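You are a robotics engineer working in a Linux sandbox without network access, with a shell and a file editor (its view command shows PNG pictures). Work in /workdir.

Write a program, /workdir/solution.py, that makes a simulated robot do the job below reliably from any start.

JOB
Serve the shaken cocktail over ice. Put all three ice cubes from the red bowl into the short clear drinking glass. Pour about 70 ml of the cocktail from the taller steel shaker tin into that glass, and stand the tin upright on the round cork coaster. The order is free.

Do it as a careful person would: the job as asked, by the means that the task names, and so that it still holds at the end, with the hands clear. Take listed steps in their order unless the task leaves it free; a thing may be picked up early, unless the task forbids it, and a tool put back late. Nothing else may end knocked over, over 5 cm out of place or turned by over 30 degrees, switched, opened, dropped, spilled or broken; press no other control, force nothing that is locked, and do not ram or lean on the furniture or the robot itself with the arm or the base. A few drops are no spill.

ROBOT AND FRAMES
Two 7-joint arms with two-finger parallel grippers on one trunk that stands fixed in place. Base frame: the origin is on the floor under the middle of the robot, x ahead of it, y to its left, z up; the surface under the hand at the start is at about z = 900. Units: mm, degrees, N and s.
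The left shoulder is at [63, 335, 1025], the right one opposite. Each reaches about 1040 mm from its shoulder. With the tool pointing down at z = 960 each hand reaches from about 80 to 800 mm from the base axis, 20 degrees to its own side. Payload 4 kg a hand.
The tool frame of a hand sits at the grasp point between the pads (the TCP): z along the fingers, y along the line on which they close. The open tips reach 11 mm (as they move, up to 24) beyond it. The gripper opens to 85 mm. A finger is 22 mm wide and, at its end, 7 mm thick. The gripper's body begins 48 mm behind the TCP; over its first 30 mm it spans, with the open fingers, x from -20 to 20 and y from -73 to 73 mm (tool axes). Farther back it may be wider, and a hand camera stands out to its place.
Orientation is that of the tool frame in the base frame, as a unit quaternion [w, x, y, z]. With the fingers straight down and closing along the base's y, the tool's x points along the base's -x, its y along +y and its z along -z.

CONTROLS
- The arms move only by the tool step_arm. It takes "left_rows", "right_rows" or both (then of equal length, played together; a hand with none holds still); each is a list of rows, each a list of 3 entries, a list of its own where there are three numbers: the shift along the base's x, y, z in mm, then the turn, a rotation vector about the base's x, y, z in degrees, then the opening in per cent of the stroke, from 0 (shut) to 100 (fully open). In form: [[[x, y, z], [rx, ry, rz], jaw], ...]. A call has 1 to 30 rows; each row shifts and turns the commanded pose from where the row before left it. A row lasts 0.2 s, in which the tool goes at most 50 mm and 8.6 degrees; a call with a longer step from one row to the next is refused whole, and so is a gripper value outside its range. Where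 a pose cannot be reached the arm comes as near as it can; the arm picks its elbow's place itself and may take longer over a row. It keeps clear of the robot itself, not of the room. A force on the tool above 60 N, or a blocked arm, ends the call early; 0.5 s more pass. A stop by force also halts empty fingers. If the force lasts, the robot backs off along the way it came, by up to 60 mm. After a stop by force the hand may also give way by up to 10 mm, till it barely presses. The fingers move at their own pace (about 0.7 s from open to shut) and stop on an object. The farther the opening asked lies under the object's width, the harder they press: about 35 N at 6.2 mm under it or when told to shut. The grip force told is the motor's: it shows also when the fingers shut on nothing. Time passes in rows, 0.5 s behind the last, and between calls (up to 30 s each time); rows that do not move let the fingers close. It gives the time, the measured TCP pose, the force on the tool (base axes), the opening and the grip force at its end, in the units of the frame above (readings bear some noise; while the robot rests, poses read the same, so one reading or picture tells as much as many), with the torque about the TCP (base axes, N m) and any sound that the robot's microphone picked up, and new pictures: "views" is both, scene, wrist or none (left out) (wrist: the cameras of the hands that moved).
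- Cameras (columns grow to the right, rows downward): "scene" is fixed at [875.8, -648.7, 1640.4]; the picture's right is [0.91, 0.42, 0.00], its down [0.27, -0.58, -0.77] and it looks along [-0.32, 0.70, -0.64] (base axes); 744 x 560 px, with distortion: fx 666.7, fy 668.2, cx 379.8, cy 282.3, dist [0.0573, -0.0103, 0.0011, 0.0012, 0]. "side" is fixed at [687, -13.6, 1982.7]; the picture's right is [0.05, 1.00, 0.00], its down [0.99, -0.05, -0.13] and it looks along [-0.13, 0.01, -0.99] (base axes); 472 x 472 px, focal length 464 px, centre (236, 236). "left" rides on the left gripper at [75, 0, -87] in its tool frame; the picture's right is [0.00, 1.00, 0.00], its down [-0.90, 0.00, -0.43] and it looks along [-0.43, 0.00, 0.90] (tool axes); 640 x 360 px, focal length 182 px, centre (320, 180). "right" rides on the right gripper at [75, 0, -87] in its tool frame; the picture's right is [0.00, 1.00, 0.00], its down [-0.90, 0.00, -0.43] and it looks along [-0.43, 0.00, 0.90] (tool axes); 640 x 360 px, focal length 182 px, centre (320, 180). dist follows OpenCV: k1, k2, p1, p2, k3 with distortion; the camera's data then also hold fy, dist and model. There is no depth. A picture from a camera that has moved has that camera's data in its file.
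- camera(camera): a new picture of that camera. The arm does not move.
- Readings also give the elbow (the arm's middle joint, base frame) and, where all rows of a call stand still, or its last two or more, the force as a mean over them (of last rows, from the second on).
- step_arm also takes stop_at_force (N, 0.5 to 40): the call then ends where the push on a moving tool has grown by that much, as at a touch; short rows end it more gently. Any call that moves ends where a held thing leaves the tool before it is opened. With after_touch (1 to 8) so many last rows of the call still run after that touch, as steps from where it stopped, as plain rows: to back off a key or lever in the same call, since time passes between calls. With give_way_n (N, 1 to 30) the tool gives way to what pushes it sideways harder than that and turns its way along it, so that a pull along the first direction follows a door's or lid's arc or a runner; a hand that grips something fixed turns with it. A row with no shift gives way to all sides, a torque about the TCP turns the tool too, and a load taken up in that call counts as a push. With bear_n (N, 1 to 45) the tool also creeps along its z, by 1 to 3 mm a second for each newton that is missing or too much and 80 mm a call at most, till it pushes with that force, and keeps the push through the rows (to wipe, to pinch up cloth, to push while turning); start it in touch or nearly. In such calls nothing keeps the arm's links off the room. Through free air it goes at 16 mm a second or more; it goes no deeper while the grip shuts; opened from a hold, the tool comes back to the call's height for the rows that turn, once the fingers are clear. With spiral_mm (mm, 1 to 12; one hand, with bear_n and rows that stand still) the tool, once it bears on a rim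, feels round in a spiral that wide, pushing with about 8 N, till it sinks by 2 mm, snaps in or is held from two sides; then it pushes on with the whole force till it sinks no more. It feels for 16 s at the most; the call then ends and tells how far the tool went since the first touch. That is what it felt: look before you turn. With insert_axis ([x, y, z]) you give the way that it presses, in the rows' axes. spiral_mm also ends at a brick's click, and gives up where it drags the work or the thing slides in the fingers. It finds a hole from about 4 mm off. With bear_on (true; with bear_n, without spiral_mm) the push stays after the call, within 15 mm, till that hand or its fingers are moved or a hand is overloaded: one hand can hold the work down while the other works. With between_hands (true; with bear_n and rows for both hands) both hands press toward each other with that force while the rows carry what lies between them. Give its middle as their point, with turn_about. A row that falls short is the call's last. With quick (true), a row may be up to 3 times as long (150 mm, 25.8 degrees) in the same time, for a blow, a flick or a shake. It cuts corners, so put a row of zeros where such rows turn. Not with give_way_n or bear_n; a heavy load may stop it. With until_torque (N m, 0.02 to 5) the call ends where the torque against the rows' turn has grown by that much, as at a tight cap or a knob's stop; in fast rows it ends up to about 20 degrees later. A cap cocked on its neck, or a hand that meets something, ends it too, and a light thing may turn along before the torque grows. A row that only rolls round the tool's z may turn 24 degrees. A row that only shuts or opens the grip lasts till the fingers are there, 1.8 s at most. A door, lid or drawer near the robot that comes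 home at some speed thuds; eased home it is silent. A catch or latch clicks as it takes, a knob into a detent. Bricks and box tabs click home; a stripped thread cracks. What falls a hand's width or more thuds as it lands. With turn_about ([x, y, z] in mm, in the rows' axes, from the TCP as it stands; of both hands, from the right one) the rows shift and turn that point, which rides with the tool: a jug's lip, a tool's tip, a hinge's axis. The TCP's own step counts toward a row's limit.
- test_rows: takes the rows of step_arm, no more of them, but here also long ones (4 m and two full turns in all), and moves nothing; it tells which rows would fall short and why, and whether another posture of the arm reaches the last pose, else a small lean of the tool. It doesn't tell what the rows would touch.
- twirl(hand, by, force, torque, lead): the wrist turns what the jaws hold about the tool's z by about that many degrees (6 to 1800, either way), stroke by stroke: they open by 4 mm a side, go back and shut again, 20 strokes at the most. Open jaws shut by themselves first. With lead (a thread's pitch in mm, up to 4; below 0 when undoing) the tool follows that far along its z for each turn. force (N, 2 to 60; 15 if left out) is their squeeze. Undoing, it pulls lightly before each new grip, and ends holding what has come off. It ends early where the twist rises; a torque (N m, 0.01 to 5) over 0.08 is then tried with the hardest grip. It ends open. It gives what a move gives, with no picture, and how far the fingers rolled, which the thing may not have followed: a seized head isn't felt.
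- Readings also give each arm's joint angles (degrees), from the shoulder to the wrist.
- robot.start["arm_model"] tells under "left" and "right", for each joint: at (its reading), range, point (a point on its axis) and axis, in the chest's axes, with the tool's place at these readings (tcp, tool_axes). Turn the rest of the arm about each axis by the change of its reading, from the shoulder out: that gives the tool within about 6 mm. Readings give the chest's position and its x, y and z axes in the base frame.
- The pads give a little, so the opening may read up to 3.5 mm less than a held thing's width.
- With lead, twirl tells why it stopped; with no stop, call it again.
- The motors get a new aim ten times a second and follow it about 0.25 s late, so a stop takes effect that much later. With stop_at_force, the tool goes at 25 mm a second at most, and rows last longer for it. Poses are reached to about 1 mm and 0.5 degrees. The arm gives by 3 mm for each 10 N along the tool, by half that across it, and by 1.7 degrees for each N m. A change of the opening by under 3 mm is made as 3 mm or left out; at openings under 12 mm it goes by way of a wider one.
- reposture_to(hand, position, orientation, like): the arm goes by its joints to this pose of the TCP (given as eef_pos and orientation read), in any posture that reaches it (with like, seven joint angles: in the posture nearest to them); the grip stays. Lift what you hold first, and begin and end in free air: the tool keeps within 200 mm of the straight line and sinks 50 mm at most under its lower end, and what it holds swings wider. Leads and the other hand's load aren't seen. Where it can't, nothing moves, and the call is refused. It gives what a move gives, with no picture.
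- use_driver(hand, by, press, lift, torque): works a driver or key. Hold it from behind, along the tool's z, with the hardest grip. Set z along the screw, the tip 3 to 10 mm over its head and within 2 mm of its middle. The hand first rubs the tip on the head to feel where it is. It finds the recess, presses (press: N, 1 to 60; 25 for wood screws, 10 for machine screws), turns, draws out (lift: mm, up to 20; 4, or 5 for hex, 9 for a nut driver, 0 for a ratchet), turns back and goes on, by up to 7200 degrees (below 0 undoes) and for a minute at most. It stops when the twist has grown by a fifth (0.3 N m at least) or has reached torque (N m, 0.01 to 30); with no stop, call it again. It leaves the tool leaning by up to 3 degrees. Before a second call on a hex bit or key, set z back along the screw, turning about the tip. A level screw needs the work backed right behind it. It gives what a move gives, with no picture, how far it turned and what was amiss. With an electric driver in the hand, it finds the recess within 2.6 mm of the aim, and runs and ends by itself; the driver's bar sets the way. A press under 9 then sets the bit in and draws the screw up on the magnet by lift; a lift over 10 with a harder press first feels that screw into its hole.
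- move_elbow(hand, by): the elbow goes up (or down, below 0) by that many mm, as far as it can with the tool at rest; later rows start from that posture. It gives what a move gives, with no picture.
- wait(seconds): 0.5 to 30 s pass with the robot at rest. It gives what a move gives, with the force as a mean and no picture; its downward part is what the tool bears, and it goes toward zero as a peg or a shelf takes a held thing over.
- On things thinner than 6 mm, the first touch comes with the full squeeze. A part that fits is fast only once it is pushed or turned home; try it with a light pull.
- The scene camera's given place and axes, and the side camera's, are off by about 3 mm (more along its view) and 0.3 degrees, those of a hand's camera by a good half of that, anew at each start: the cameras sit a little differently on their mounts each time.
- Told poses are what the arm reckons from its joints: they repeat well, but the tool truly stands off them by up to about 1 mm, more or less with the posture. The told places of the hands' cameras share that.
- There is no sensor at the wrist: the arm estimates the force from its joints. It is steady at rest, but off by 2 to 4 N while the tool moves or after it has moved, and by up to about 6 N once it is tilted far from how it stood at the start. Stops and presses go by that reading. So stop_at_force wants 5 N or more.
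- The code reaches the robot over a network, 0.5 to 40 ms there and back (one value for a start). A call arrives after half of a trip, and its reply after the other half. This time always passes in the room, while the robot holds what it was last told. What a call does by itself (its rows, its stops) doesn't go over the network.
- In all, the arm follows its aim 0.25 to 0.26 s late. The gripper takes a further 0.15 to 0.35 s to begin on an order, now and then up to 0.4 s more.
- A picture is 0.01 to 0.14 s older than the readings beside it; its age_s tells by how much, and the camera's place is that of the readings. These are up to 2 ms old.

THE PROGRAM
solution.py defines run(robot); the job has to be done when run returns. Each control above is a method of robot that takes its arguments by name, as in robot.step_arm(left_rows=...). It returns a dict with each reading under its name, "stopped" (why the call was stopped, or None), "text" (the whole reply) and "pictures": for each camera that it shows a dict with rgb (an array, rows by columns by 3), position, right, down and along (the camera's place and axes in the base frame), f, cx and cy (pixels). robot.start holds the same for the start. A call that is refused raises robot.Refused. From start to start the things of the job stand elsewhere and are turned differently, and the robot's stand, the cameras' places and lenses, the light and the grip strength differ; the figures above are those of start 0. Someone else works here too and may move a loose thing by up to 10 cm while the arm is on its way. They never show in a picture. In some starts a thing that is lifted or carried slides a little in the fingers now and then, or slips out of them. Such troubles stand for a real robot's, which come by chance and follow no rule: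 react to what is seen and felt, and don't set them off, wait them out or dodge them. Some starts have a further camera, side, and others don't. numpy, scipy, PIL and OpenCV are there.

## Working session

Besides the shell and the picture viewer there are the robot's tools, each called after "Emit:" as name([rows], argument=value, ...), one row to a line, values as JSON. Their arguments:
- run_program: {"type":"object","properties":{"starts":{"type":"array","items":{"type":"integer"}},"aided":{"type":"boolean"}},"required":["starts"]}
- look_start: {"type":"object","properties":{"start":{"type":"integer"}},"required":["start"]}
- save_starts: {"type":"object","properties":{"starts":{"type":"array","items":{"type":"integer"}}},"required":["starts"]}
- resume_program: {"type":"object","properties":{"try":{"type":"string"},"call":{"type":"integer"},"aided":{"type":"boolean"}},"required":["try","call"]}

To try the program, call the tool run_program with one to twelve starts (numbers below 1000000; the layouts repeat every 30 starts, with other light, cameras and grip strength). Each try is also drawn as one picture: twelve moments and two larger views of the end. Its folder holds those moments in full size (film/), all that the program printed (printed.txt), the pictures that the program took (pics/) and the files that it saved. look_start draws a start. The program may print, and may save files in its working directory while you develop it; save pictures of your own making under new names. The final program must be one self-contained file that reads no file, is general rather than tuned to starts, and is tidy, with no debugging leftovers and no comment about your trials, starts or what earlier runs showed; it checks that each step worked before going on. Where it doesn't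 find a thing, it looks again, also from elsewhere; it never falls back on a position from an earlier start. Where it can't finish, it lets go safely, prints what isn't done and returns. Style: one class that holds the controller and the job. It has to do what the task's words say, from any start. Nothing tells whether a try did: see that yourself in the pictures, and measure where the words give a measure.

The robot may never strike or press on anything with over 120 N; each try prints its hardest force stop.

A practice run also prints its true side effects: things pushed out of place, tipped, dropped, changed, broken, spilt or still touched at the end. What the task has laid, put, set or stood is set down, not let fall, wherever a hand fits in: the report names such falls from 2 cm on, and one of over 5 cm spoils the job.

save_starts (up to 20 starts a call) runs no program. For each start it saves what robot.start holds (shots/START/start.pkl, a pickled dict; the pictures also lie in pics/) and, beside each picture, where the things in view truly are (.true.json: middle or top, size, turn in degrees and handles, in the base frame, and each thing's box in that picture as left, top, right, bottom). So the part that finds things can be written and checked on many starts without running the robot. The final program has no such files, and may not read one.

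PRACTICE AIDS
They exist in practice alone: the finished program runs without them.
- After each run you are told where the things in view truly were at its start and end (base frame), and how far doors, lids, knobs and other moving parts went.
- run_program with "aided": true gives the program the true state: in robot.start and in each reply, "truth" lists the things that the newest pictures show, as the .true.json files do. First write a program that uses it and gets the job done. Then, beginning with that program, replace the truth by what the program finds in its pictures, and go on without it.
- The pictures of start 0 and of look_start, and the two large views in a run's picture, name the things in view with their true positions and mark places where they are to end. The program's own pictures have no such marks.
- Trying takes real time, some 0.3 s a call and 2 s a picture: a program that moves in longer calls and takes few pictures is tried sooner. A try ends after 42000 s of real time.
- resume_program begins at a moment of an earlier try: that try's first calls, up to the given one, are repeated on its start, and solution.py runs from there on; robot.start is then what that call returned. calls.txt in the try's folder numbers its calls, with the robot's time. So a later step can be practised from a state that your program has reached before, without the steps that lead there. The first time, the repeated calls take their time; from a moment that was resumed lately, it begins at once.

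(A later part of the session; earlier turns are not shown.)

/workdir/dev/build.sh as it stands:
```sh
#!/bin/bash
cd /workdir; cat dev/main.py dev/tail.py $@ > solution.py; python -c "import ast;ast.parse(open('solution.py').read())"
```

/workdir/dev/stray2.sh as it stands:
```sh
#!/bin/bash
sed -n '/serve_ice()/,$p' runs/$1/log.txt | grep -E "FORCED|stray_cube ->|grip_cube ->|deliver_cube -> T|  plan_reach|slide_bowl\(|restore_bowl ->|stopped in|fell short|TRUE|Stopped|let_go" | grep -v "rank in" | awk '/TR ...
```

```bash
cd /workdir; sed -n 880,1300p dev/main.py
```

```text
    def stand_route(self, place, foot, heading, way):
        """Poses to hold the tin over a place, to stand it there, and to leave it."""
        down = frame([*place, foot], heading) @ self.grip
        return [moved(down, (CARRY - foot) * UP), *passage(down, heading, way)[::-1]]

    def plan_stand(self, place, foot):
        away, options = unit(place - self.places["glass"]), []
        for heading, way, aside in itertools.product(range(-60, 95, 5), PASSAGES, (0, 8)):
            merit = 3 * (way == "low") - 0.03 * abs(heading - 10) - 0.6 * aside
            options.append((self.stand_route(place + aside * away, foot, heading, way), merit, (aside * away, heading, way)))
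        return self.left_choices(options, ["glass", "bowl"])[0]

    def park_tin(self):
        """Stands the tin back where it was taken from."""
        plan = self.plan_stand(self.spare_place, TABLE)
        aside, *manner = plan.label
        self.travel("left", plan.route[0], speed=120, turn=25)
        self.check_grip()
        self.touch_down(self.stand_route(self.spare_place + aside, TABLE, *manner)[1])
        self.leave_tin(TABLE, *manner)

    def touch_down(self, down):
        self.travel("left", moved(down, 14 * UP), speed=60)
        if not self.move("left", moved(down, -14 * UP), speed=10, stop_at_force=6):
            raise RuntimeError("the tin met nothing to stand on")

    def leave_tin(self, foot, heading, way):
        self.places["tin"], self.tin_foot, self.grip = self.tin_pose()[:2, 3], foot, None
        self.set_fingers("left", 85)
        route = passage(self.pose("left"), heading, way)
        self.travel("left", *route[-2::-1], speed=60)

    def overlook_options(self, place, blockers):
        """Poses from which the right hand's camera sees a place past the blocking balls."""
        poses = [frame(np.array([*place, height]) - back * ahead(heading), heading, pitch)
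                 for heading, pitch, back, height in itertools.product(range(0, 125, 15), (25, 40, 55), (150, 230, 310, 400), (1130, 1200, 1280))
                 if np.degrees(np.arctan2(height + 100 - TABLE, back + 30)) > pitch - 5]
        for pose in [*poses, frame(*LOOKOUTS["right"][0])]:
            ray = np.linspace(carried(pose, CAMERA), [*place, TABLE], 20)[:15]
            view_room = (cdist(ray, blockers[:, :3]) - blockers[:, 3]).min()
            yield [pose], -0.04 * np.linalg.norm(ray[0] - [*place, TABLE]) + 0.3 * min(view_room - 25, 0), None

    def coaster_view(self):
        """The right hand's view without the tin and the left hand."""
        balls, corners = self.swept("left"), np.array(list(itertools.product((-0.7, 0.7), repeat=3)))
        hand = [ball[:3] + ball[3] * corners for ball in balls[apart(balls, self.pose("left")[:, 3]) < 160]]
        return hide(self.look("right")[0], self.bodies()[0], *hand)

    def put_on_coaster(self):
        if self.grip is None:
            self.rest("left")
            self.repeat(self.take_tin, "take the tin")
        coaster = self.places["coaster"]
        plan = self.plan_stand(coaster, COASTER_TOP)
        (aside, *manner), coming = plan.label, self.swept("left", *plan.route)
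        blockers = np.vstack([self.limb("left", plan.route[1][None])[0], [(*self.places["glass"], z, 25) for z in (TABLE + 40, TABLE + 90)]])
        options = [(route, merit - crowding(self.leeway("right", route * 2, (), coming)), label)
                   for route, merit, label in self.overlook_options(coaster, blockers)]
        self.travel("right", *self.choose("right", options, ["bowl", "glass"], self.swept("left")).route)
        self.travel("left", plan.route[0], speed=120, turn=25)
        self.check_grip()
        uncovered = self.coaster_view()
        if not self.confirm("coaster", [uncovered], within=12):
            return self.start_over("coaster")
        coaster = self.places["coaster"] = (coaster + self.places["coaster"]) / 2
        above, down = self.stand_route(coaster + aside, COASTER_TOP, *manner)[:2]
        self.travel("left", above, moved(down, 35 * UP), speed=80)
        self.check_grip()
        only_shaded = self.doubted is not None and apart(coaster, self.doubted) < 7  # the tin's shadow can hide the speckles
        stayed = only_shaded or same_cork(uncovered, self.coaster_view(), coaster)
        if stayed:
            self.touch_down(self.stand_route(coaster + aside, COASTER_TOP, *manner)[1])
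            stayed = only_shaded or same_cork(uncovered, self.coaster_view(), coaster)
        if not stayed:
            self.doubted = coaster
            return self.start_over("coaster", ("left", above))
        self.leave_tin(COASTER_TOP, *manner)
        self.confirm("tin", self.look("left"))
        self.on_coaster = not self.unseen and apart(self.places["tin"], coaster) < 14
        self.rest("left")
        return self.on_coaster or self.start_over("tin")

    # The ice

    def drop_route(self, heading, pitch):
        """Poses to see the glass from, to hover over it, and to let go with the fingertips just inside its mouth."""
        depth, shift = np.interp(pitch, [30, 50, 70], [2, 7, 14]), np.interp(pitch, [30, 70], [8, 0])
        release = frame(np.array([*self.places["glass"], GLASS_RIM - depth]) + shift * ahead(heading), heading, pitch, point=(22, 0, 0))
        back = np.interp(pitch, [30, 70], [125, 70])
        return [moved(release, 55 * UP - back * ahead(heading)), moved(release, 45 * UP), release]

    def plan_drop(self):
        opening, self.opening["right"] = self.opening["right"], 40
        left_arm, plans = self.limb("left", frame(*STOWED)[None])[0], []
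        for heading, pitch in itertools.product(range(-30, 100, 10), range(30, 95, 5)):
            route = self.drop_route(heading, pitch)
            merit = 0.15 * pitch - 0.03 * abs(heading - 30) - 12 * self.hazard(route[0][None])
            plans += self.rank("right", [(route, merit, (heading, pitch))], ["tin"], left_arm, route[0])
        self.opening["right"] = opening
        return self.followable("right", sorted(plans, key=lambda plan: -plan.score))[0]

    def coaster_is_in_the_way(self):
        """Whether a tin on the coaster would leave the hand too little room to put ice into the glass."""
        self.places["tin"] = self.places["coaster"]
        room = self.plan_drop().room
        self.places["tin"] = self.spare_place
        return room < 20 and self.plan_drop().room > room

    def overview(self):
        """Views of the counter with the arms at rest, always from the same places."""
        self.rest("right")
        self.set_fingers("right", 85)
        self.reposture("right", frame(*LOOKOUTS["right"][0]))
        return self.look("scene", "side", "left", "right")

    def serve_ice(self):
        views = self.look("left")
        self.withdraw("left", frame(*STOWED))
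        latest, misses, any_lost = self.overview(), [], False
        stirred = 0  # where the counter has changed while a cube got lost or was shifted
        self.map_low_things(views + latest)
        for _ in range(24):
            if not any_lost:
                tidy, bodies = latest, self.bodies()
            cubes = self.cubes_in_bowl()
            if any_lost and not (cubes and cubes[0][3] > CLEAR):
                cubes = self.stray_cube(np.minimum(stirred, novelty(tidy, latest, bodies + self.bodies())), latest, misses) or cubes
            stray = cubes and not self.in_bowl(cubes[0])
            if stray and self.make_room(cubes[0]):
                latest = self.overview()
            glass, gripped = self.places["glass"], cubes and self.grip_cube(cubes, misses)
            released = gripped and self.deliver_cube()
            before, latest = latest, self.overview()
            if released or gripped and apart(glass, self.places["glass"]) < 7 and glass_change(before, latest, glass) > 1.15:
                self.served, misses = self.served + 1, []
            elif gripped or stray:
                any_lost, stirred = True, np.maximum(stirred, novelty(before, latest, self.bodies()))
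            if self.served == CUBES or len(misses) > 10:
                break
        if self.bowl_home is not None:
            self.repeat(self.restore_bowl, "slide the bowl back")
            self.rest("right")

    def map_low_things(self, views):
        """Covers the small things on the counter with balls. The juicer is clear and shows by little more than its rim."""
        views = [hide(view, *self.bodies()) for view in views]
        taken = cv2.morphologyEx((clutter(views, self.counter) > 0.2).astype(np.uint8), cv2.MORPH_CLOSE, np.ones((5, 5), np.uint8))
        places = self.counter[::3, ::3][taken[::3, ::3] > 0]
        places = places[(self.beside_vessels(places) > 20) & (places[:, 0] > 400) & (apart(places, self.shoulder["right"]) < 1000)]
        juicer = find_juicer(views)
        places = places[cdist(places[:, :2], juicer[:, :2]).min(1, initial=500) > 24]
        points = np.vstack([places + 20 * UP, places + 50 * UP, juicer])
        self.low = np.c_[points, np.full(len(points), 10)]

    def peek(self, place, bearings):
        """Views of a place on the counter from several sides."""
        views = []
        for bearing in bearings:
            options = []
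            for heading, pitch, (away, height) in itertools.product(range(-45, 91, 45), (90, 70, 50, 30), ((95, 1120), (110, 1170), (130, 1260))):
                eye = np.array([*place, height]) + away * ahead(bearing)
                pose = frame(eye, heading, pitch, point=CAMERA)
                forward, _, up = unit(np.array([*place, TABLE + CUBE_HEIGHT]) - eye) @ pose[:3, :3]
                if -28 < np.degrees(np.arctan2(up, forward)) < 8:
                    options.append(([pose], -0.25 * (height - 1120) - 0.1 * abs(pitch - 90) - 0.05 * abs(heading), None))
            choice = self.choose("right", options, SHAPES, self.swept("left"))
            if choice.room > 10:
                self.move("right", *choice.route)
                views += self.look("right")
        return views

    def cubes_in_bowl(self):
        """The likeliest cube in the bowl, however faint, and the others that show clearly."""
        self.opening["right"] = 85
        for _ in range(3):
            views = self.peek(self.places["bowl"], (90, 180, -90))
            self.unseen = not views
            if views and self.confirm("bowl", views):
                best, *others = find_cubes(views, self.places["bowl"], 46, CUBES - self.served, BOWL_FLOOR)
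                return [best, *(cube for cube in others if cube[3] > FAINT)]
            self.start_over("bowl")
        return []

    def stray_cube(self, scores, views, misses):
        """A cube that has come to lie on the counter where the scores are high, if there is one."""
        for miss, _, _ in misses:
            scores[apart(LANDING, miss) < 35] *= 0.95
        juicer = find_juicer([hide(view, *self.bodies()) for view in views])  # its clear parts look like ice
        for _ in range(5):
            score, place = peak(scores, LANDING)
            if score < 1.3:
                break
            scores[apart(LANDING, place) < 35] = 0
            lone = score > 3 and self.free_room(place) > 60  # so clear a change on bare counter is a cube, however it lies
            close = self.peek(place, (90, 180, -90, 0)) or views[:1]
            fits = [fit for top in (UPRIGHT, LYING) for fit in find_cubes(close, place, 28 if lone else 16, 2, TABLE, top)]
            cube = max(fits, key=lambda fit: fit[3] - 0.002 * apart(fit, place))
            if (lone or cube[3] > np.interp(score, (1.3, 3), (0.16, 0.06))) and apart(juicer, cube).min(initial=500) > 13:
                return [cube]
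        return []

    def make_room(self, cube):
        """Slides the bowl away from a cube that lies right beside it; tells whether it did."""
        bowl = self.places["bowl"]
        home = bowl if self.bowl_home is None else self.bowl_home
        goals = [home + 55 * ahead(bearing)[:2] for bearing in range(0, 360, 15)]
        goals = [(goal, apart(goal, cube) - 2 * max(95 - apart(self.low, goal).min(initial=500), 0))
                 for goal in goals if apart(goal, cube) > apart(bowl, cube) + 20]
        if apart(bowl, cube) > 160 or not goals:
            return False
        self.bowl_home = home
        self.slide_bowl(goals)
        return True

    def restore_bowl(self):
        self.cubes_in_bowl()
        if apart(self.places["bowl"], self.bowl_home) < 15:
            return True
        self.slide_bowl([(self.bowl_home, 0)])
        return False

    def slide_bowl(self, goals):
        """Slides the bowl to the best of the (place, merit) goals, by pushing its wall from inside."""
        bowl, options, self.opening["right"] = self.places["bowl"], [], RAKE
        for (goal, merit), turn in itertools.product(goals, (-180, 0, 180)):
            way = unit(goal - bowl)
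            heading = np.degrees(np.arctan2(way[1], way[0])) + turn
            down, end, back = (frame([*place, TABLE + 63], heading, 90) for place in (bowl, goal + 58 * way, goal + 25 * way))
            if -80 < heading < 135:
                options.append(([raised(down, CARRY), down, end, back, raised(back, CARRY)], merit, goal))
        choice = self.choose("right", options, ["glass", "tin"], self.swept("left"))
        self.travel("right", choice.route[0])
        self.move("right", *choice.route[1:3], speed=25, stop_at_force=14)
        self.travel("right", *choice.route[3:], speed=80)
        self.places["bowl"] = choice.label

    def beside_vessels(self, places):
        """How far places on the counter are outside the tin, the glass and the bowl."""
        return np.min([apart(places, self.places[name]) - radius for name, (_, radius, _) in SHAPES.items()], 0)

    def free_room(self, places):
        """How far places on the counter are from the nearest thing."""
        return np.minimum(self.beside_vessels(places), cdist(np.atleast_2d(places), self.low[:, :2]).min(1, initial=500) - 10)

    def in_bowl(self, cube):
        return apart(cube, self.places["bowl"]) < 70

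    @staticmethod
    def failures(cube, heading, pitch, misses):
        """How often this way to a cube, or a like one, has been tried in vain."""
        return sum((abs(turned - heading) < 20) * (1 + (leant == pitch)) for miss, turned, leant in misses if apart(miss, cube) < 10)

    def pick_options(self, cube, cubes, misses):
        """Ways to grip a cube, better where they leave room to the bowl and to the other cubes; slanting fingers only shift it."""
        in_bowl = self.in_bowl(cube)
        floor = BOWL_FLOOR if in_bowl else TABLE
        for heading, pitch, aside, slide in itertools.product(headings_round(cube, 90 if in_bowl else 18), (90, 78, 102) if in_bowl else (90,),
                                                              (0, -6, 6, -12, 12), (0, -4, 4)):
            opening = 44 + 2 * abs(aside) if in_bowl else WIDE
            pose = astride(np.array([*cube[:2], floor]) + slide * ahead(heading) + aside * ahead(heading + 90), heading, pitch)
            ends, outside = (carried(pose, points) for points in claw(opening))
            rooms = [np.maximum(bowl_radius(outside[:, 2]) - apart(outside, self.places["bowl"]), outside[:, 2] - BOWL_RIM).min()] if in_bowl else []
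            for other in cubes:
                if other is not cube:
                    offset = (ends[:, :2] - other[:2]) @ [1, 1j] * np.exp(-1j * np.radians(other[2]))
                    rooms.append(np.maximum(np.abs(offset.real), np.abs(offset.imag)).min() - CUBE_WIDTH / 2)
            merit = (-20 * np.exp(-np.maximum(rooms, -15) / 3).sum() - 0.6 * abs(aside) - 0.8 * abs(slide) - 0.04 * abs(heading - 20)
                     - 64 * (pitch != 90) - 0.7 * askew(cube, heading) - 20 * self.failures(cube, heading, pitch, misses) + 100 * min(cube[3], 0.15))
            if in_bowl or askew(cube, heading) < 20 and opening - 2 * abs(aside) >= 40 + 0.3 * askew(cube, heading):
                near = moved(pose, (32 if in_bowl else 45) * UP)
                shifted = [] if pitch == 90 else [moved(pose, [*(0.6 * (self.places["bowl"] - cube[:2])), 2])]
                yield [raised(near, CARRY), near, pose, *shifted], merit, (cube, heading, pitch, opening)

    def shifts(self, cube):
        """The best straight ways (merit, bearing, length) for a cube over the counter, to where upright fingers can take it."""
        ways = []
        for bearing, length in itertools.product(cube[2] + np.arange(0, 360, 15), (30, 55, 90, 140, 220)):
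            path = cube[:2] + np.linspace(0, length, 8)[:, None] * ahead(bearing)[:2]
            free, beyond = self.free_room(path), apart(path[-1], self.shoulder["right"]) - DOWNWARD_REACH
            lacks = np.maximum([min(free[0], 20) - free.min(), 50 - free[-1], beyond + 10, 450 - path[-1, 0]], 0)
            ways.append((-15 - lacks @ (3, 1, 0.45, 0.5) - 0.03 * length, bearing, length))
        return sorted(ways)[-45:]

    def rake_options(self, cube, misses):
        """Ways to push a cube over the counter with nearly shut fingers."""
        for (merit, bearing, length), turn, pitch, aside in itertools.product(self.shifts(cube), range(0, 360, 90), (90, 72, 56, 40), (0, -6, 6)):
            heading, lean = (bearing + turn + 150) % 360 - 150, np.radians(90 - pitch)
            behind = 36 + (turn == 180) * CUBE_HEIGHT * np.tan(lean)  # fingers that pull lean over the cube
            tips = np.array([*cube[:2], TABLE + 4 + 11 * np.sin(lean)]) - behind * ahead(bearing) + aside * ahead(bearing + 90)
            pose = frame(tips + turn % 180 / 9 * np.sin(lean) * ahead(heading), heading, pitch, point=(23, 0, 0))
            merit -= 0.1 * (90 - pitch) + 0.7 * abs(aside) + 0.15 * askew(cube, bearing) + 20 * self.failures(cube, heading, pitch, misses)
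            if -80 < heading < 135:
                yield [*swoop(pose, heading, pitch), moved(pose, (length + 10) * ahead(bearing))], merit, (cube, heading, pitch, RAKE)

    def drag_options(self, cube, misses):
        """Ways to drag a cube over the counter, held askew or in slanting fingers, which reach farther but hold it less surely."""
        grips, manners = [], [(90, 0), *itertools.product((56, 44, 34, 25), (2, 10))]
        for heading, (pitch, past), opening in itertools.product(headings_round(cube, 9), manners, (WIDE, 68)):
            pose = astride(np.array([*cube[:2], TABLE + 2]) + past * ahead(heading), heading, pitch)
            merit = -0.4 * (90 - pitch) - 20 * (past == 2) - (0.1 if pitch == 90 else 0.5) * askew(cube, heading) - 8 * (opening == WIDE)
            grips.append((swoop(pose, heading, pitch), merit - 20 * self.failures(cube, heading, pitch, misses), (cube, heading, pitch, opening)))
        for grip, (merit, bearing, length) in itertools.product(self.rank_low(grips)[:6], self.shifts(cube)):
            yield [*grip.route, moved(grip.route[-1], length * ahead(bearing) + 2 * UP)], merit + grip.merit, grip.label

    def rank_low(self, options):
        """Ranks ways to a cube on the counter, minding the low things too."""
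        ranked, left_arm = [], self.swept("left")
        for route, merit, label in options:
            self.opening["right"], low = label[3], self.low[apart(self.low, label[0]) < 330]
            choice, = self.rank("right", [(route, merit, label)], SHAPES, left_arm)
            ranked.append(choice._replace(score=choice.score - crowding(self.leeway("right", route[1:], (), low)[-1:])))
        return sorted(ranked, key=lambda choice: (choice.room <= -3, -choice.score))

    def plan_reach(self, cubes, misses):
        """The best way to get at one of the cubes in the bowl, or at the one on the counter."""
        picks = sorted((option for cube in cubes for option in self.pick_options(cube, cubes, misses)), key=lambda option: -option[1])
        if not self.in_bowl(cubes[0]):
            return self.rank_low([*picks, *self.rake_options(cubes[0], misses), *self.drag_options(cubes[0], misses)])[0]
        self.opening["right"] = WIDE
        return max(self.rank("right", picks[:30], ["glass", "tin"], self.swept("left")), key=lambda choice: (choice.room > -3, choice.score))

    def grip_cube(self, cubes, misses):
        """Grips a cube. Its sides taper, so it holds only in upright fingers that reach right down to its foot.

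        Where these don't fit, the cube is shifted to a better place for the next try.
        """
        choice = self.plan_reach(cubes, misses)
        (above, near, down, *shifted), (cube, heading, pitch, opening) = choice.route, choice.label
        misses.append((cube, heading, pitch))
        in_bowl, self.opening["right"] = self.in_bowl(cube), opening
        if choice.room <= -3 or self.move("right", above) or in_bowl and self.has_left("bowl", self.look("right")):
            return False
        if in_bowl:
            self.move("right", near, speed=80)
        self.move("right", near, down, speed=25, stop_at_force=14)
        if gap(down, self.pose("right"))[0][2] < 9 and (opening == RAKE or self.pinch(down)):
            if shifted:
                self.move("right", *shifted, speed=25, stop_at_force=14)
            elif self.holds_cube():
                return True
        self.set_fingers("right", opening)
        self.move("right", moved(self.pose("right"), gap(down, near)[0]), speed=80)
        return False

    def pinch(self, down):
        """Shuts the fingers on a cube, following the floor as their ends sweep; tells whether it is between them, even askew."""
        if self.set_fingers("right", 36) > 42:
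            return False
        self.move("right", moved(down, -3 * UP), speed=25)
        return self.set_fingers("right", 18) > 21

    def holds_cube(self):
        return self.opening["right"] < 20 and 21 < self.readings["right_grip_width"] < 36

    def hazard(self, poses):
        """The chances, summed over these poses, that a cube which slipped there would land on one of the low things."""
        return np.exp(-0.5 * (cdist(poses[:, :2, 3], self.low[:, :2]) / 50) ** 2).sum() / 110

    def carry_options(self, goal):
        """Routes to a pose, better where they pass over bare counter."""
        start = self.pose("right")
        shift = gap(start, goal)[0]
        quarters, across = between([start, goal], np.linalg.norm(shift) / 4 + 1, 180)[:-1:2], unit(np.cross(shift, UP) + 1e-6)
        for *asides, up in itertools.product(range(-150, 151, 50), range(-150, 151, 50), (0, 70)):
            route = [*(moved(pose, aside * across + up * UP) for pose, aside in zip(quarters, asides)), goal]
            path = between([start, *route], 20, 90)
            yield route, -6 * self.hazard(path) - 0.4 * len(path) - 0.1 * up, None

    def deliver_cube(self):
        """Carries the held cube to the glass and lets it go there; tells whether it was held till then."""
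        if not self.carry(self.lifted("right", CARRY)):
            return False
        for _ in range(5):
            plan = self.plan_drop()
            if plan.room < 0:
                raise RuntimeError("the hand has no room over the glass")
            lookout = plan.route[0]
            if not self.carry(*self.choose("right", self.carry_options(lookout), SHAPES).route):
                return False
            if self.confirm("glass", self.look("right")):
                _, hover, release = self.drop_route(*plan.label)
                if not self.carry(hover):
                    return False
                fingers = carried(self.pose("right"), claw(CUBE_WIDTH)[0])
                if not self.has_left("glass", [hide(view, fingers) for view in self.look("right")]):
                    stopped, held = self.move("right", release, speed=25, stop_at_force=8), self.holds_cube()
                    if not (stopped and held):
                        self.set_fingers("right", max(self.readings["right_grip_width"], CUBE_WIDTH) + 7)
                        self.travel("right", hover, speed=80)
                        self.move("right", lookout)
                        return held
                if not self.carry(hover, lookout):
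                    return False
            self.start_over("glass")
        raise RuntimeError("couldn't bring the ice over the glass")

    def carry(self, *route):
        """Moves the held cube gently, since ice that slips skids far; tells whether it is still held."""
        try:
            self.travel("right", *route, speed=110, turn=30)
        except RuntimeError:
            if self.holds_cube():
                self.wait(1.0)
            if self.holds_cube():
                raise
        return self.holds_cube()

    def return_cube(self):
        above = frame([*self.places["bowl"], CARRY], 0, 90)
        self.move("right", self.lifted("right", 1130))
        self.travel("right", above)
        self.move("right", moved(above, (BOWL_FLOOR + 23 - CARRY) * UP), speed=25, stop_at_force=8)
        self.set_fingers("right", 44)


def run(robot):
    Bartender(robot).work()
```

```bash
cd /workdir; cp dev/main_041.py solution.py; python -c "import ast;ast.parse(open('solution.py').read())"; tail -3 solution.py
```

```text
def run(robot):
    Bartender(robot).work()
```

Emit:
run_program(starts=[291121])

```text
start 291121: the program ran to its end; ended at 274 s after 239 calls; force stops 0; side effects: none; picture: runs/045_start291121/film.png
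truly, at the start (base frame, mm): ice cube middle [529.0, -250.0, 916.0], turned 90.0 degrees; cocktail glass middle [521.0, 137.0, 958.0], turned 114.0 degrees; ice cube middle [558.0, -247.0, 916.0], turned 90.0 degrees; ice cube middle [498.0, -250.0, 917.0], turned 90.0 degrees; large shaker tin middle [320.0, 109.0, 989.0], turned 140.0 degrees; coaster middle [779.0, 243.0, 903.0], turned -151.0 degrees; cocktail strainer middle [407.0, -116.0, 908.0], turned 116.0 degrees; red ice bowl middle [528.0, -247.0, 948.0], turned 90.0 degrees; rosemary sprig middle [408.0, 249.0, 909.0], turned -11.0 degrees; rosemary sprig middle [353.0, 264.0, 904.0], turned -30.0 degrees; rosemary sprig middle [408.0, 307.0, 922.0], turned -100.0 degrees; rosemary sprig middle [364.0, 308.0, 922.0], turned 166.0 degrees; rosemary sprig middle [387.0, 307.0, 913.0], turned 175.0 degrees; rosemary sprig middle [390.0, 303.0, 904.0], turned -54.0 degrees; rosemary sprig middle [434.0, 297.0, 904.0], turned -55.0 degrees; rosemary sprig middle [348.0, 314.0, 904.0], turned -53.0 degrees
truly, at the end (base frame, mm): cocktail glass middle [520.0, 136.0, 958.0], turned 114.0 degrees; ice cube middle [531.0, 135.0, 954.0], turned 138.0 degrees; large shaker tin middle [785.0, 244.0, 995.0], turned 144.0 degrees; coaster middle [779.0, 243.0, 903.0], turned -151.0 degrees; twist-off cap middle [462.0, 528.0, 1124.0], turned 74.0 degrees; red ice bowl middle [527.0, -248.0, 948.0], turned 89.0 degrees; cocktail strainer middle [407.0, -116.0, 908.0], turned 116.0 degrees; twist-off cap middle [444.0, 624.0, 1124.0], turned 42.0 degrees; whiskey bottle middle [504.0, 430.0, 1058.0], turned 68.0 degrees; stripped rosemary stalk middle [615.0, -185.0, 901.0], turned -115.0 degrees; glass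 citrus juicer middle [603.0, -61.0, 941.0], turned 174.0 degrees; wooden muddler middle [480.0, -433.0, 921.0], turned -86.0 degrees; black pestle middle [307.0, -428.0, 946.0], turned 123.0 degrees; cream soda bottle middle [462.0, 528.0, 1012.0], turned 74.0 degrees; rosemary sprig middle [291.0, -443.0, 934.0], turned 117.0 degrees; syrup bottle middle [361.0, 496.0, 997.0], turned 70.0 degrees
```

```bash
cd /workdir; cat runs/045_start291121/printed.txt; cat dev/verify.py; python dev/verify.py 045_start291121:520,136,527,-248,779,243
```

```text
"""verify.py RUN:gx,gy,bx,by,cx,cy ...  level from the last pour pictures, and crops of the end state"""
import sys,glob,json,cv2,numpy as np; sys.path.insert(0,'/workdir/dev')
import main as M; from mont import mont
def load(f):
    j=json.load(open(f[:-4]+'.json')); v={k:(np.array(x,float) if isinstance(x,list) else x) for k,x in j.items()}
    v['rgb']=cv2.imread(f)[...,::-1].copy(); return M.prepare(v)
def crop(v,p,mm,size=200):
    u,w,_=M.project(v,np.array([p],float)); r=mm*v['f']/((np.array(p)-v['position'])@v['along'])
    A=np.array([[size/2/r,0,size/2-u[0]*size/2/r],[0,size/2/r,size/2-w[0]*size/2/r]])
    return cv2.warpAffine(v['rgb'][...,::-1],A,(size,size),flags=cv2.INTER_CUBIC)
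ims=[];lab=[]
for a in sys.argv[1:]:
    run,xs=a.split(':'); g,b,c=np.array(xs.split(','),float).reshape(3,2); F=sorted(glob.glob(f'/workdir/runs/{run}/pics/*.png'))
    first=[i for i,f in enumerate(F) if f.endswith('scene.png')][1]
    R=[(f,load(f)) for f in F[:first] if f.endswith('right.png')]
    P=np.array([v['position'] for _,v in R]); same=(np.linalg.norm(P[:,None]-P,axis=2)<3); group=[R[i] for i in np.nonzero(same[same.sum(1).argmax()])[0]]
    rim=M.glass_rim(group[2][1],g); lv=[round(float(M.drink_level(v,rim,110))) for _,v in group]
    print(run,'rim',rim,'levels',lv)
    scene=load([f for f in F if f.endswith('scene.png')][-1]); right=load([f for f in F if f.endswith('right.png')][-1]); left=load([f for f in F if f.endswith('left.png')][-1])
    ims+=[crop(group[-1][1],[*g,950],70),crop(scene,[*g,955],65),crop(right,[*g,955],65),crop(right,[*b,940],110),crop(scene,[*b,940],110),crop(scene,[*c,980],120)]; lab+=[run.split('start')[1],'','','','','']
cv2.imwrite('/workdir/view/a.png',mont(ims,6,1,lab))
045_start291121 rim [520.5 138.5] levels [0, 0, 0, 0, 0, 0, 0, 0, 1, 17, 28, 68, 54, 53, 53, 63, 59, 59, 59, 76, 71, 71, 69]
```

View /workdir/view/a.png

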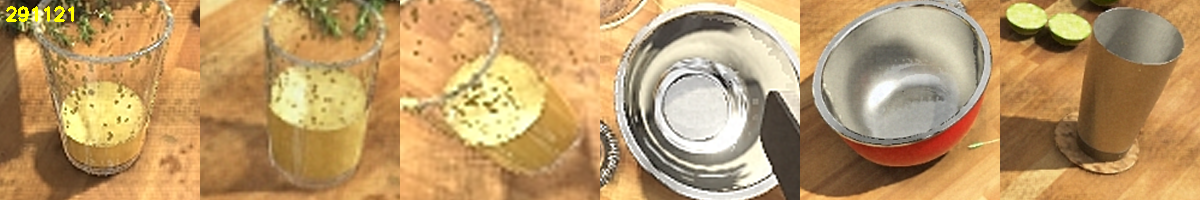

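```bash
cd /workdir; cp dev/main.py dev/main_046.py; dev/build.sh dev/drops.py; wc -l solution.py
```

```text
1413 solution.py
```

Emit:
run_program(starts=[49,58,45,116], aided=true)

```text
start 49: the program ran to its end; ended at 710 s after 634 calls; force stops 0; side effects: juicer was pushed out of place; picture: runs/046_start49/film.png
truly, at the start (base frame, mm): ice cube middle [629.0, -200.0, 916.0], turned 90.0 degrees; cocktail glass middle [878.0, 89.0, 958.0], turned 133.0 degrees; ice cube middle [658.0, -197.0, 916.0], turned 90.0 degrees; ice cube middle [598.0, -200.0, 917.0], turned 90.0 degrees; large shaker tin middle [388.0, 144.0, 989.0], turned 3.0 degrees; coaster middle [749.0, 241.0, 903.0], turned 0.0 degrees; black pestle middle [407.0, -378.0, 946.0], turned 123.0 degrees; rosemary sprig middle [391.0, -393.0, 934.0], turned 117.0 degrees; rosemary sprig middle [453.0, 314.0, 904.0], turned -30.0 degrees; cocktail strainer middle [507.0, -66.0, 908.0], turned 116.0 degrees; rosemary sprig middle [464.0, 358.0, 922.0], turned 166.0 degrees; rosemary sprig middle [508.0, 299.0, 909.0], turned -11.0 degrees; rosemary sprig middle [448.0, 364.0, 904.0], turned -53.0 degrees; rosemary sprig middle [487.0, 357.0, 913.0], turned 175.0 degrees; white mortar middle [416.0, -394.0, 925.0], turned 90.0 degrees; rosemary sprig middle [508.0, 357.0, 922.0], turned -100.0 degrees
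truly, at the end (base frame, mm): cocktail glass middle [881.0, 86.0, 958.0], turned 140.0 degrees; ice cube middle [609.0, -119.0, 912.0], turned -19.0 degrees; ice cube middle [736.0, 82.0, 914.0], turned 8.0 degrees; large shaker tin middle [749.0, 243.0, 995.0], turned -17.0 degrees; coaster middle [749.0, 241.0, 903.0], turned 0.0 degrees; red ice bowl middle [625.0, -207.0, 948.0], turned 94.0 degrees; twist-off cap middle [562.0, 578.0, 1124.0], turned 74.0 degrees; black pestle middle [407.0, -378.0, 946.0], turned 123.0 degrees; cocktail strainer middle [507.0, -66.0, 908.0], turned 116.0 degrees; white mortar middle [416.0, -394.0, 925.0], turned 90.0 degrees; wooden muddler middle [580.0, -383.0, 921.0], turned -86.0 degrees; twist-off cap middle [544.0, 674.0, 1124.0], turned 42.0 degrees; whiskey bottle middle [604.0, 480.0, 1058.0], turned 68.0 degrees; glass citrus juicer middle [622.0, -1.0, 941.0], turned -161.0 degrees; syrup bottle middle [461.0, 546.0, 997.0], turned 70.0 degrees; stripped rosemary stalk middle [715.0, -135.0, 901.0], turned -115.0 degrees
Not done: only 1 of 3 ice cubes were put into the glass
t=710.1 poured 72.9 served 1 coaster True side True

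start 58: the program ran to its end; ended at 1326 s after 1299 calls; force stops 0; side effects: none; picture: runs/046_start58/film.png
truly, at the start (base frame, mm): ice cube middle [579.0, -200.0, 916.0], turned 90.0 degrees; cocktail glass middle [877.0, 83.0, 958.0], turned 94.0 degrees; ice cube middle [608.0, -197.0, 916.0], turned 90.0 degrees; ice cube middle [548.0, -200.0, 917.0], turned 90.0 degrees; large shaker tin middle [361.0, 111.0, 989.0], turned 163.0 degrees; coaster middle [675.0, 186.0, 903.0], turned 84.0 degrees; rosemary sprig middle [403.0, 314.0, 904.0], turned -30.0 degrees; rosemary sprig middle [458.0, 299.0, 909.0], turned -11.0 degrees; rosemary sprig middle [414.0, 358.0, 922.0], turned 166.0 degrees; black pestle middle [357.0, -378.0, 946.0], turned 123.0 degrees; rosemary sprig middle [341.0, -393.0, 934.0], turned 117.0 degrees; rosemary sprig middle [458.0, 357.0, 922.0], turned -100.0 degrees; rosemary sprig middle [437.0, 357.0, 913.0], turned 175.0 degrees; cocktail strainer middle [457.0, -66.0, 908.0], turned 116.0 degrees; rosemary sprig middle [398.0, 364.0, 904.0], turned -53.0 degrees; rosemary sprig middle [440.0, 353.0, 904.0], turned -54.0 degrees
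truly, at the end (base frame, mm): cocktail glass middle [877.0, 83.0, 958.0], turned 94.0 degrees; ice cube middle [884.0, 78.0, 946.0], turned -82.0 degrees; ice cube middle [809.0, -7.0, 913.0], turned -149.0 degrees; large shaker tin middle [674.0, 182.0, 995.0], turned 133.0 degrees; coaster middle [675.0, 186.0, 903.0], turned 84.0 degrees; red ice bowl middle [578.0, -196.0, 948.0], turned 89.0 degrees; twist-off cap middle [512.0, 578.0, 1124.0], turned 74.0 degrees; cocktail strainer middle [457.0, -66.0, 908.0], turned 116.0 degrees; black pestle middle [357.0, -378.0, 946.0], turned 123.0 degrees; rosemary sprig middle [341.0, -393.0, 934.0], turned 117.0 degrees; wooden muddler middle [530.0, -383.0, 921.0], turned -86.0 degrees; white mortar middle [366.0, -394.0, 925.0], turned 90.0 degrees; twist-off cap middle [494.0, 674.0, 1124.0], turned 42.0 degrees; whiskey bottle middle [554.0, 480.0, 1058.0], turned 68.0 degrees; stripped rosemary stalk middle [665.0, -135.0, 901.0], turned -115.0 degrees; glass citrus juicer middle [653.0, -11.0, 941.0], turned 174.0 degrees
Not done: only 2 of 3 ice cubes were put into the glass
t=1326.4 poured 67.7 served 2 coaster True side True

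start 45: the program ran to its end; ended at 632 s after 508 calls; force stops 0; side effects: none; picture: runs/046_start45/film.png
truly, at the start (base frame, mm): ice cube middle [529.0, -250.0, 916.0], turned 90.0 degrees; cocktail glass middle [806.0, 85.0, 958.0], turned 132.0 degrees; ice cube middle [558.0, -247.0, 916.0], turned 90.0 degrees; ice cube middle [498.0, -250.0, 917.0], turned 90.0 degrees; large shaker tin middle [537.0, 97.0, 989.0], turned -87.0 degrees; coaster middle [674.0, 133.0, 903.0], turned 97.0 degrees; cocktail strainer middle [407.0, -116.0, 908.0], turned 116.0 degrees; red ice bowl middle [528.0, -247.0, 948.0], turned 90.0 degrees; rosemary sprig middle [408.0, 249.0, 909.0], turned -11.0 degrees; rosemary sprig middle [353.0, 264.0, 904.0], turned -30.0 degrees; rosemary sprig middle [408.0, 307.0, 922.0], turned -100.0 degrees; black pestle middle [307.0, -428.0, 946.0], turned 123.0 degrees; rosemary sprig middle [364.0, 308.0, 922.0], turned 166.0 degrees; rosemary sprig middle [291.0, -443.0, 934.0], turned 117.0 degrees; rosemary sprig middle [387.0, 307.0, 913.0], turned 175.0 degrees; rosemary sprig middle [390.0, 303.0, 904.0], turned -54.0 degrees
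truly, at the end (base frame, mm): cocktail glass middle [806.0, 85.0, 958.0], turned 132.0 degrees; ice cube middle [821.0, 81.0, 950.0], turned -108.0 degrees; ice cube middle [794.0, 91.0, 949.0], turned -22.0 degrees; large shaker tin middle [673.0, 132.0, 995.0], turned -113.0 degrees; coaster middle [674.0, 133.0, 903.0], turned 97.0 degrees; twist-off cap middle [462.0, 528.0, 1124.0], turned 74.0 degrees; red ice bowl middle [526.0, -249.0, 948.0], turned 89.0 degrees; cocktail strainer middle [407.0, -116.0, 908.0], turned 116.0 degrees; twist-off cap middle [444.0, 624.0, 1124.0], turned 42.0 degrees; whiskey bottle middle [504.0, 430.0, 1058.0], turned 68.0 degrees; stripped rosemary stalk middle [615.0, -185.0, 901.0], turned -115.0 degrees; glass citrus juicer middle [603.0, -61.0, 941.0], turned 174.0 degrees; wooden muddler middle [480.0, -433.0, 921.0], turned -86.0 degrees; black pestle middle [307.0, -428.0, 946.0], turned 123.0 degrees; cream soda bottle middle [462.0, 528.0, 1012.0], turned 74.0 degrees; rosemary sprig middle [291.0, -443.0, 934.0], turned 117.0 degrees
t=631.8 poured 69.4 served 3 coaster True side True

start 116: the program ran to its end; ended at 938 s after 895 calls; force stops 0; side effects: juicer was pushed out of place; picture: runs/046_start116/film.png
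truly, at the start (base frame, mm): ice cube middle [629.0, -200.0, 916.0], turned 90.0 degrees; cocktail glass middle [622.0, 144.0, 958.0], turned 91.0 degrees; ice cube middle [658.0, -197.0, 916.0], turned 90.0 degrees; ice cube middle [598.0, -200.0, 917.0], turned 90.0 degrees; large shaker tin middle [468.0, 187.0, 989.0], turned 169.0 degrees; coaster middle [895.0, 231.0, 903.0], turned -180.0 degrees; small shaker tin middle [513.0, -532.0, 970.0], turned 90.0 degrees; rosemary sprig middle [391.0, -393.0, 934.0], turned 117.0 degrees; black pestle middle [407.0, -378.0, 946.0], turned 123.0 degrees; white mortar middle [416.0, -394.0, 925.0], turned 90.0 degrees; rosemary sprig middle [453.0, 314.0, 904.0], turned -30.0 degrees; rosemary sprig middle [508.0, 299.0, 909.0], turned -11.0 degrees; rosemary sprig middle [464.0, 358.0, 922.0], turned 166.0 degrees; rosemary sprig middle [448.0, 364.0, 904.0], turned -53.0 degrees; rosemary sprig middle [508.0, 357.0, 922.0], turned -100.0 degrees; rosemary sprig middle [487.0, 357.0, 913.0], turned 175.0 degrees
truly, at the end (base frame, mm): cocktail glass middle [622.0, 144.0, 958.0], turned 91.0 degrees; ice cube middle [613.0, -65.0, 914.0], turned 38.0 degrees; ice cube middle [629.0, -99.0, 913.0], turned 132.0 degrees; large shaker tin middle [898.0, 240.0, 995.0], turned 164.0 degrees; coaster middle [895.0, 231.0, 903.0], turned -180.0 degrees; twist-off cap middle [562.0, 578.0, 1124.0], turned 74.0 degrees; red ice bowl middle [630.0, -198.0, 948.0], turned 95.0 degrees; black pestle middle [407.0, -378.0, 946.0], turned 123.0 degrees; cocktail strainer middle [507.0, -66.0, 908.0], turned 116.0 degrees; rosemary sprig middle [391.0, -393.0, 934.0], turned 117.0 degrees; white mortar middle [416.0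, -394.0, 925.0], turned 90.0 degrees; wooden muddler middle [580.0, -383.0, 921.0], turned -86.0 degrees; twist-off cap middle [544.0, 674.0, 1124.0], turned 42.0 degrees; whiskey bottle middle [604.0, 480.0, 1058.0], turned 68.0 degrees; glass citrus juicer middle [691.0, -27.0, 941.0], turned 124.0 degrees; syrup bottle middle [461.0, 546.0, 997.0], turned 70.0 degrees
Not done: only 2 of 3 ice cubes were put into the glass
t=938.0 poured 71.2 served 2 coaster True side True
```

```bash
cd /workdir; for s in 49 58 45 116; do echo "== $s"; dev/stray2.sh 046_start$s | cut -c1-900; done
```

```text
== 49
TRUE {(629, -200, 916): (90, 0), (658, -197, 916): (90, 0), (598, -200, 917): (90, 0)}|plan(-1.8,room 32,[[656, -199, 90, 0.23],0.00,90,44])|g True|DROP <610,3,1065.7 h-0 p54 r0.4>
TRUE {}|plan(-5.2,room 36,[[626, -204, 97.5, 0.2],7.50,90,44])|g True|deliver_cube -> True|plan(-201.8,room 30,[[597, -205, 90, 0.23],90.00,90,68])|g True|DROP <799,13,1112.5 h11 p37 r-5.7>|stray [[817, 15, 7.5, 0.24]]|plan(-247.4,room 12,[[817, 15, 7.5, 0.24],52.50,44,52])|STOP <808,0,958.1 h53 p43.7 r0.4>|g False|stray [[814, 37, 30, 0.06]]|plan(-230.7,room 3,[[814, 37, 30, 0.06],57.00,44,68])|STOP <807,26,952.5 h57 p44 r0.7>|g False|stray [[818, 43, 120, 0.11]]|plan(-275.8,room -2,[[818, 43, 120, 0.11],57.00,44,68])|STOP <812,34,952.1 h57 p44 r0.8>|g False|stray [[829, 24, 0, 0.11]]|plan(-228.4,room 8,[[829, 24, 0, 0.11],54.00,44,68])|STOP <811,-1,970 h54 p43.8 r0.7>|g False|stray [[831, 23, 112.5, 0.09]]|plan(-246.9,room -3,[[831, 23, 112.5, 0.09],52.50,40,14])|move(right,<836,-29,956.1 h53 p40 r0>,<857,-2,927.2 h53 p40 r0>,speed=25,stop_at_force=14) -> it fell short at <858,-5,936.6
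TRUE {(609, -134, 912): (-28, 180), (828, 24, 914): (10, 94)}|stray [[827, 45, 22.5, 0.06]]|plan(-237,room 3,[[827, 45, 22.5, 0.06],52.50,40,14])|move(right,<825,-17,956.1 h53 p40 r0>,<846,10,927.2 h53 p40 r0>,speed=25,stop_at_force=14) -> it fell short at <848,5,939.3 h52 p39.5 r-0.5>|move(right,<828,-21,968 h52 p39.4 r-0.4>,speed=80) -> it fell short at <824,-18,955.8 h52 p40.2 r-0.1>|g False
TRUE {(609, -134, 912): (-28, 180), (828, 42, 914): (12, 94)}|stray [[824, 69, 97.5, 0.12]]|plan(-153.5,room 8,[[824, 69, 97.5, 0.12],7.50,44,68])|move(right,<825,69,922.9 h8 p44 r0>,speed=25) -> it fell short at <827,69,932 h8 p43.6 r-0.3>|STOP <728,81,932 h8 p44 r-0.3>|g False
TRUE {(609, -134, 912): (-28, 180), (736, 82, 914): (8, 94)}|slide_bowl([[[625, -202],0]])|restore_bowl -> False|restore_bowl -> True|
== 58
TRUE {(579, -200, 916): (90, 0), (608, -197, 916): (90, 0), (548, -200, 917): (90, 0)}|plan(3.3,room 137,[[548, -201, 0, 0.3],0.00,90,44])|g True|DROP <758,-174,1065.1 h23 p57.9 r5>
TRUE {(579, -200, 916): (90, 0), (607, -197, 916): (90, 0), (706, -177, 914): (103, 94)}|plan(4.1,room 116,[[578, -201, 90, 0.29],0.00,90,44])|g True|deliver_cube -> True
TRUE {(868, 82, 935): (-150, 0), (608, -197, 916): (90, 0), (706, -177, 914): (103, 94)}|plan(8.8,room 87,[[608, -198, 90, 0.28],0.00,90,44])|g True|DROP <806,-55,1075.9 h26 p41.7 r1.1>
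TRUE {(868, 82, 935): (-150, 0), (853, -84, 914): (110, 95), (706, -177, 914): (103, 94)}|stray [[853, -85, 112.5, 0.18]]|plan(-68.3,room 26,[[853, -85, 112.5, 0.18],52.50,40,14])|g False
TRUE {(868, 82, 935): (-150, 0), (775, -190, 914): (106, 95), (706, -177, 914): (103, 94)}|stray [[772, -190, 97.5, 0.1]]|plan(-38.7,room 21,[[772, -190, 97.5, 0.1],67.50,56,14])|g False
TRUE {(868, 82, 935): (-150, 0), (723, -313, 914): (122, 95), (706, -177, 914): (103, 94)}|stray [[723, -314, 120, 0.15]]|plan(-15.4,room 6,[[723, -314, 120, 0.15],-60.00,90,52])|g True|deliver_cube -> True
TRUE {(884, 78, 946): (-82, 80), (706, -177, 914): (103, 94)}|stray [[706, -177, 97.5, 0.09]]|slide_bowl([[[550.5, -149.37],84.00],[[539.11, -158.11],100.30],[[530.37, -169.5],106.89],[[524.87, -182.76],116.34],[[523, -197.)|plan(-26.2,room 3,[[706, -177, 97.5, 0.09],7.50,90,52])|g True|DROP <778,-0,1079.6 h40 p35 r0>
TRUE {(884, 78, 946): (-82, 80), (809, -7, 913): (-149, 0)}|stray []|plan(-3.2,room 115,[[533.37, -226.5, 45, 0.03],45.00,90,44])|g False|stray []|plan(-4.5,room 115,[[534.37, -226.5, 52.5, 0.03],-37.50,90,44])|g False|stray []|plan(-0.2,room 110,[[524.37, -215.5, 150, 0.03],-30.00,90,44])|g False|stray []|plan(-3,room 115,[[544.37, -226.5, 135, 0.03],45.00,90,44])|g False|stray []|plan(-9,room 109,[[530.37, -218.5, 157.5, 0.03],67.50,90,56])|g False|stray []|plan(-3,room 112,[[552.37, -233.5, 45, 0.03],45.00,90,44])|g False|1034.4 stray []|1034.4 plan(-40.6,room 79,[[533.37, -221.5, 67.5, 0.03],-22.50,90,44])|1047.7 g False|1112.9 stray []|1112.9 plan(-79.5,room 115,[[536.37, -220.5, 150, 0.04],-30.00,90,44])|1127.3 g False|1189.8 stray []|1189.8 plan(-86.6,room 109,[[538.37, -218.5, 150, 0.04],60.00,90,56])|1204.1 g False|1266.1 stray []|1266.1 plan(-91.6,room 110,[[534.37, -218.5, 67.
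== 45
TRUE {(529, -250, 916): (90, 0), (558, -247, 916): (90, 0), (498, -250, 917): (90, 0)}|plan(4.5,room 139,[[556, -248, 90, 0.29],0.00,90,44])|g True|DROP <762,-174,1069.1 h49 p48.1 r8.2>
TRUE {(527, -250, 916): (90, 0), (698, -166, 912): (135, 0), (498, -250, 917): (90, 0)}|plan(-0.5,room 154,[[523, -251, 0, 0.29],0.00,90,44])|g True|deliver_cube -> True
TRUE {(807, 80, 935): (152, 0), (698, -166, 912): (135, 0), (498, -250, 917): (90, 0)}|plan(9.2,room 162,[[496, -250, 90, 0.29],0.00,90,44])|g True|DROP <764,-134,1074.2 h51 p43.3 r3.7>
TRUE {(807, 80, 935): (152, 0), (698, -166, 912): (135, 0), (731, -148, 913): (-99, 180)}|stray [[729, -150, 172.5, 0.15]]|plan(-39.2,room 38,[[729, -150, 172.5, 0.15],-37.50,72,14])|g False
TRUE {(807, 80, 935): (152, 0), (675, -182, 912): (119, 0), (719, -206, 913): (-86, 180)}|stray [[717, -207, 0, 0.13]]|plan(-25.1,room 28,[[717, -207, 0, 0.13],0.00,90,68])|g False
TRUE {(807, 80, 935): (152, 0), (675, -182, 912): (119, 0), (705, -233, 913): (-91, 180)}|stray [[703, -234, 0, 0.13]]|plan(-4.9,room 12,[[703, -234, 0, 0.13],0.00,90,52])|g True|deliver_cube -> True
TRUE {(675, -182, 912): (119, 0), (797, 91, 947): (-20, 93)}|stray [[673, -182, 120, 0.13]]|plan(-21.6,room 10,[[673, -182, 120, 0.13],-60.00,90,52])|g True|DROP <769,-57,1078.7 h65 p31.2 r2.5>
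TRUE {}|stray [[857, -69, 150, 0.13]]|plan(-50.5,room 28,[[857, -69, 150, 0.13],60.00,40,14])|g False
TRUE {(754, -251, 912): (54, 180), (797, 91, 947): (-20, 93)}|stray [[751, -252, 142.5, 0.19]]|plan(-22.7,room 49,[[751, -252, 142.5, 0.19],37.50,72,14])|g False
TRUE {(707, -282, 912): (37, 180), (797, 91, 947): (-20, 93)}|stray [[703, -283, 37.5, 0.19]]|plan(2.4,room 17,[[703, -283, 37.5, 0.19],37.50,90,52])|g True|deliver_cube -> True
TRUE {(821, 81, 950): (-108, 94), (794, 91, 949): (-22, 94)}|
== 116
TRUE {(629, -200, 916): (90, 0), (658, -197, 916): (90, 0), (598, -200, 917): (90, 0)}|plan(3.2,room 93,[[598, -199, 0, 0.27],0.00,90,44])|g True|DROP <578,-6,1065.8 h19 p74.5 r1.8>
TRUE {}|plan(4.3,room 72,[[627, -198, 90, 0.24],0.00,90,44])|g True|deliver_cube -> True|plan(5,room 41,[[658, -196, 90, 0.25],0.00,90,44])|g True|DROP <569,46,1071.2 h25 p69.8 r1>|stray [[622, -32, 60, 0.16]]|plan(-41.2,room 13,[[622, -32, 60, 0.16],60.00,90,52])|g True|deliver_cube -> True
TRUE {(618, -37, 914): (60, 95), (641, -91, 913): (142, 180)}|stray [[619, -37, 60, 0.12]]|plan(-36.7,room 17,[[619, -37, 60, 0.12],60.00,90,52])|STOP <624,-44,941.1 h59 p89.3 r-1.1>|g False
TRUE {(616, -36, 914): (61, 95), (634, -96, 913): (136, 180)}|stray [[616, -35, 60, 0.12]]|plan(-74.9,room 16,[[616, -35, 60, 0.12],60.00,90,52])|STOP <614,-33,950.8 h60 p89.8 r-0.8>|g False
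TRUE {(613, -35, 914): (65, 95), (629, -99, 913): (132, 180)}|stray [[614, -35, 75, 0.13]]|plan(-56.9,room 20,[[614, -35, 75, 0.13],93.00,90,52])|STOP <619,-36,936.5 h93 p89.5 r-1.4>|g False|stray [[613, -35, 67.5, 0.1]]|plan(-74.6,room 9,[[613, -35, 67.5, 0.1],31.50,90,68])|STOP <614,-36,955.9 h31 p89.3 r-0.8>|g False|stray [[613, -34, 67.5, 0.11]]|plan(-81.3,room 12,[[613, -34, 67.5, 0.11],-37.50,72,14])|STOP <632,-48,967.7 h-38 p71.8 r0.1>|g False|stray [[613, -34, 67.5, 0.13]]|plan(-88.7,room 25,[[613, -34, 67.5, 0.13],127.50,90,14])|g False
TRUE {(618, -65, 914): (38, 95), (629, -99, 913): (132, 180)}|stray []|plan(-1.4,room 57,[[610, -188, 67.5, 0.03],-22.50,90,44])|g False|stray []|plan(-4.1,room 62,[[634, -196, 45, 0.03],45.00,90,44])|g False|stray []|plan(-3.5,room 57,[[640, -201, 37.5, 0.03],127.50,90,44])|g False|stray []|plan(-156.1,room 47,[[671, -199, 112.5, 0.03],22.50,78,68])|g False|stray [[742, -134, 90, 0.06]]|slide_bowl([[[596.11, -157.11],87.77],[[587.37, -168.5],98.43],[[581.87, -181.76],116.77],[[580, -196],143.22],[[581.87, -210.2)|plan(-71.2,room 12,[[742, -134, 90, 0.06],0.00,72,14])|g False
TRUE {(613, -65, 914): (38, 95), (629, -99, 913): (132, 180)}|slide_bowl([[[635, -196],0]])|restore_bowl -> False|restore_bowl -> True|
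```

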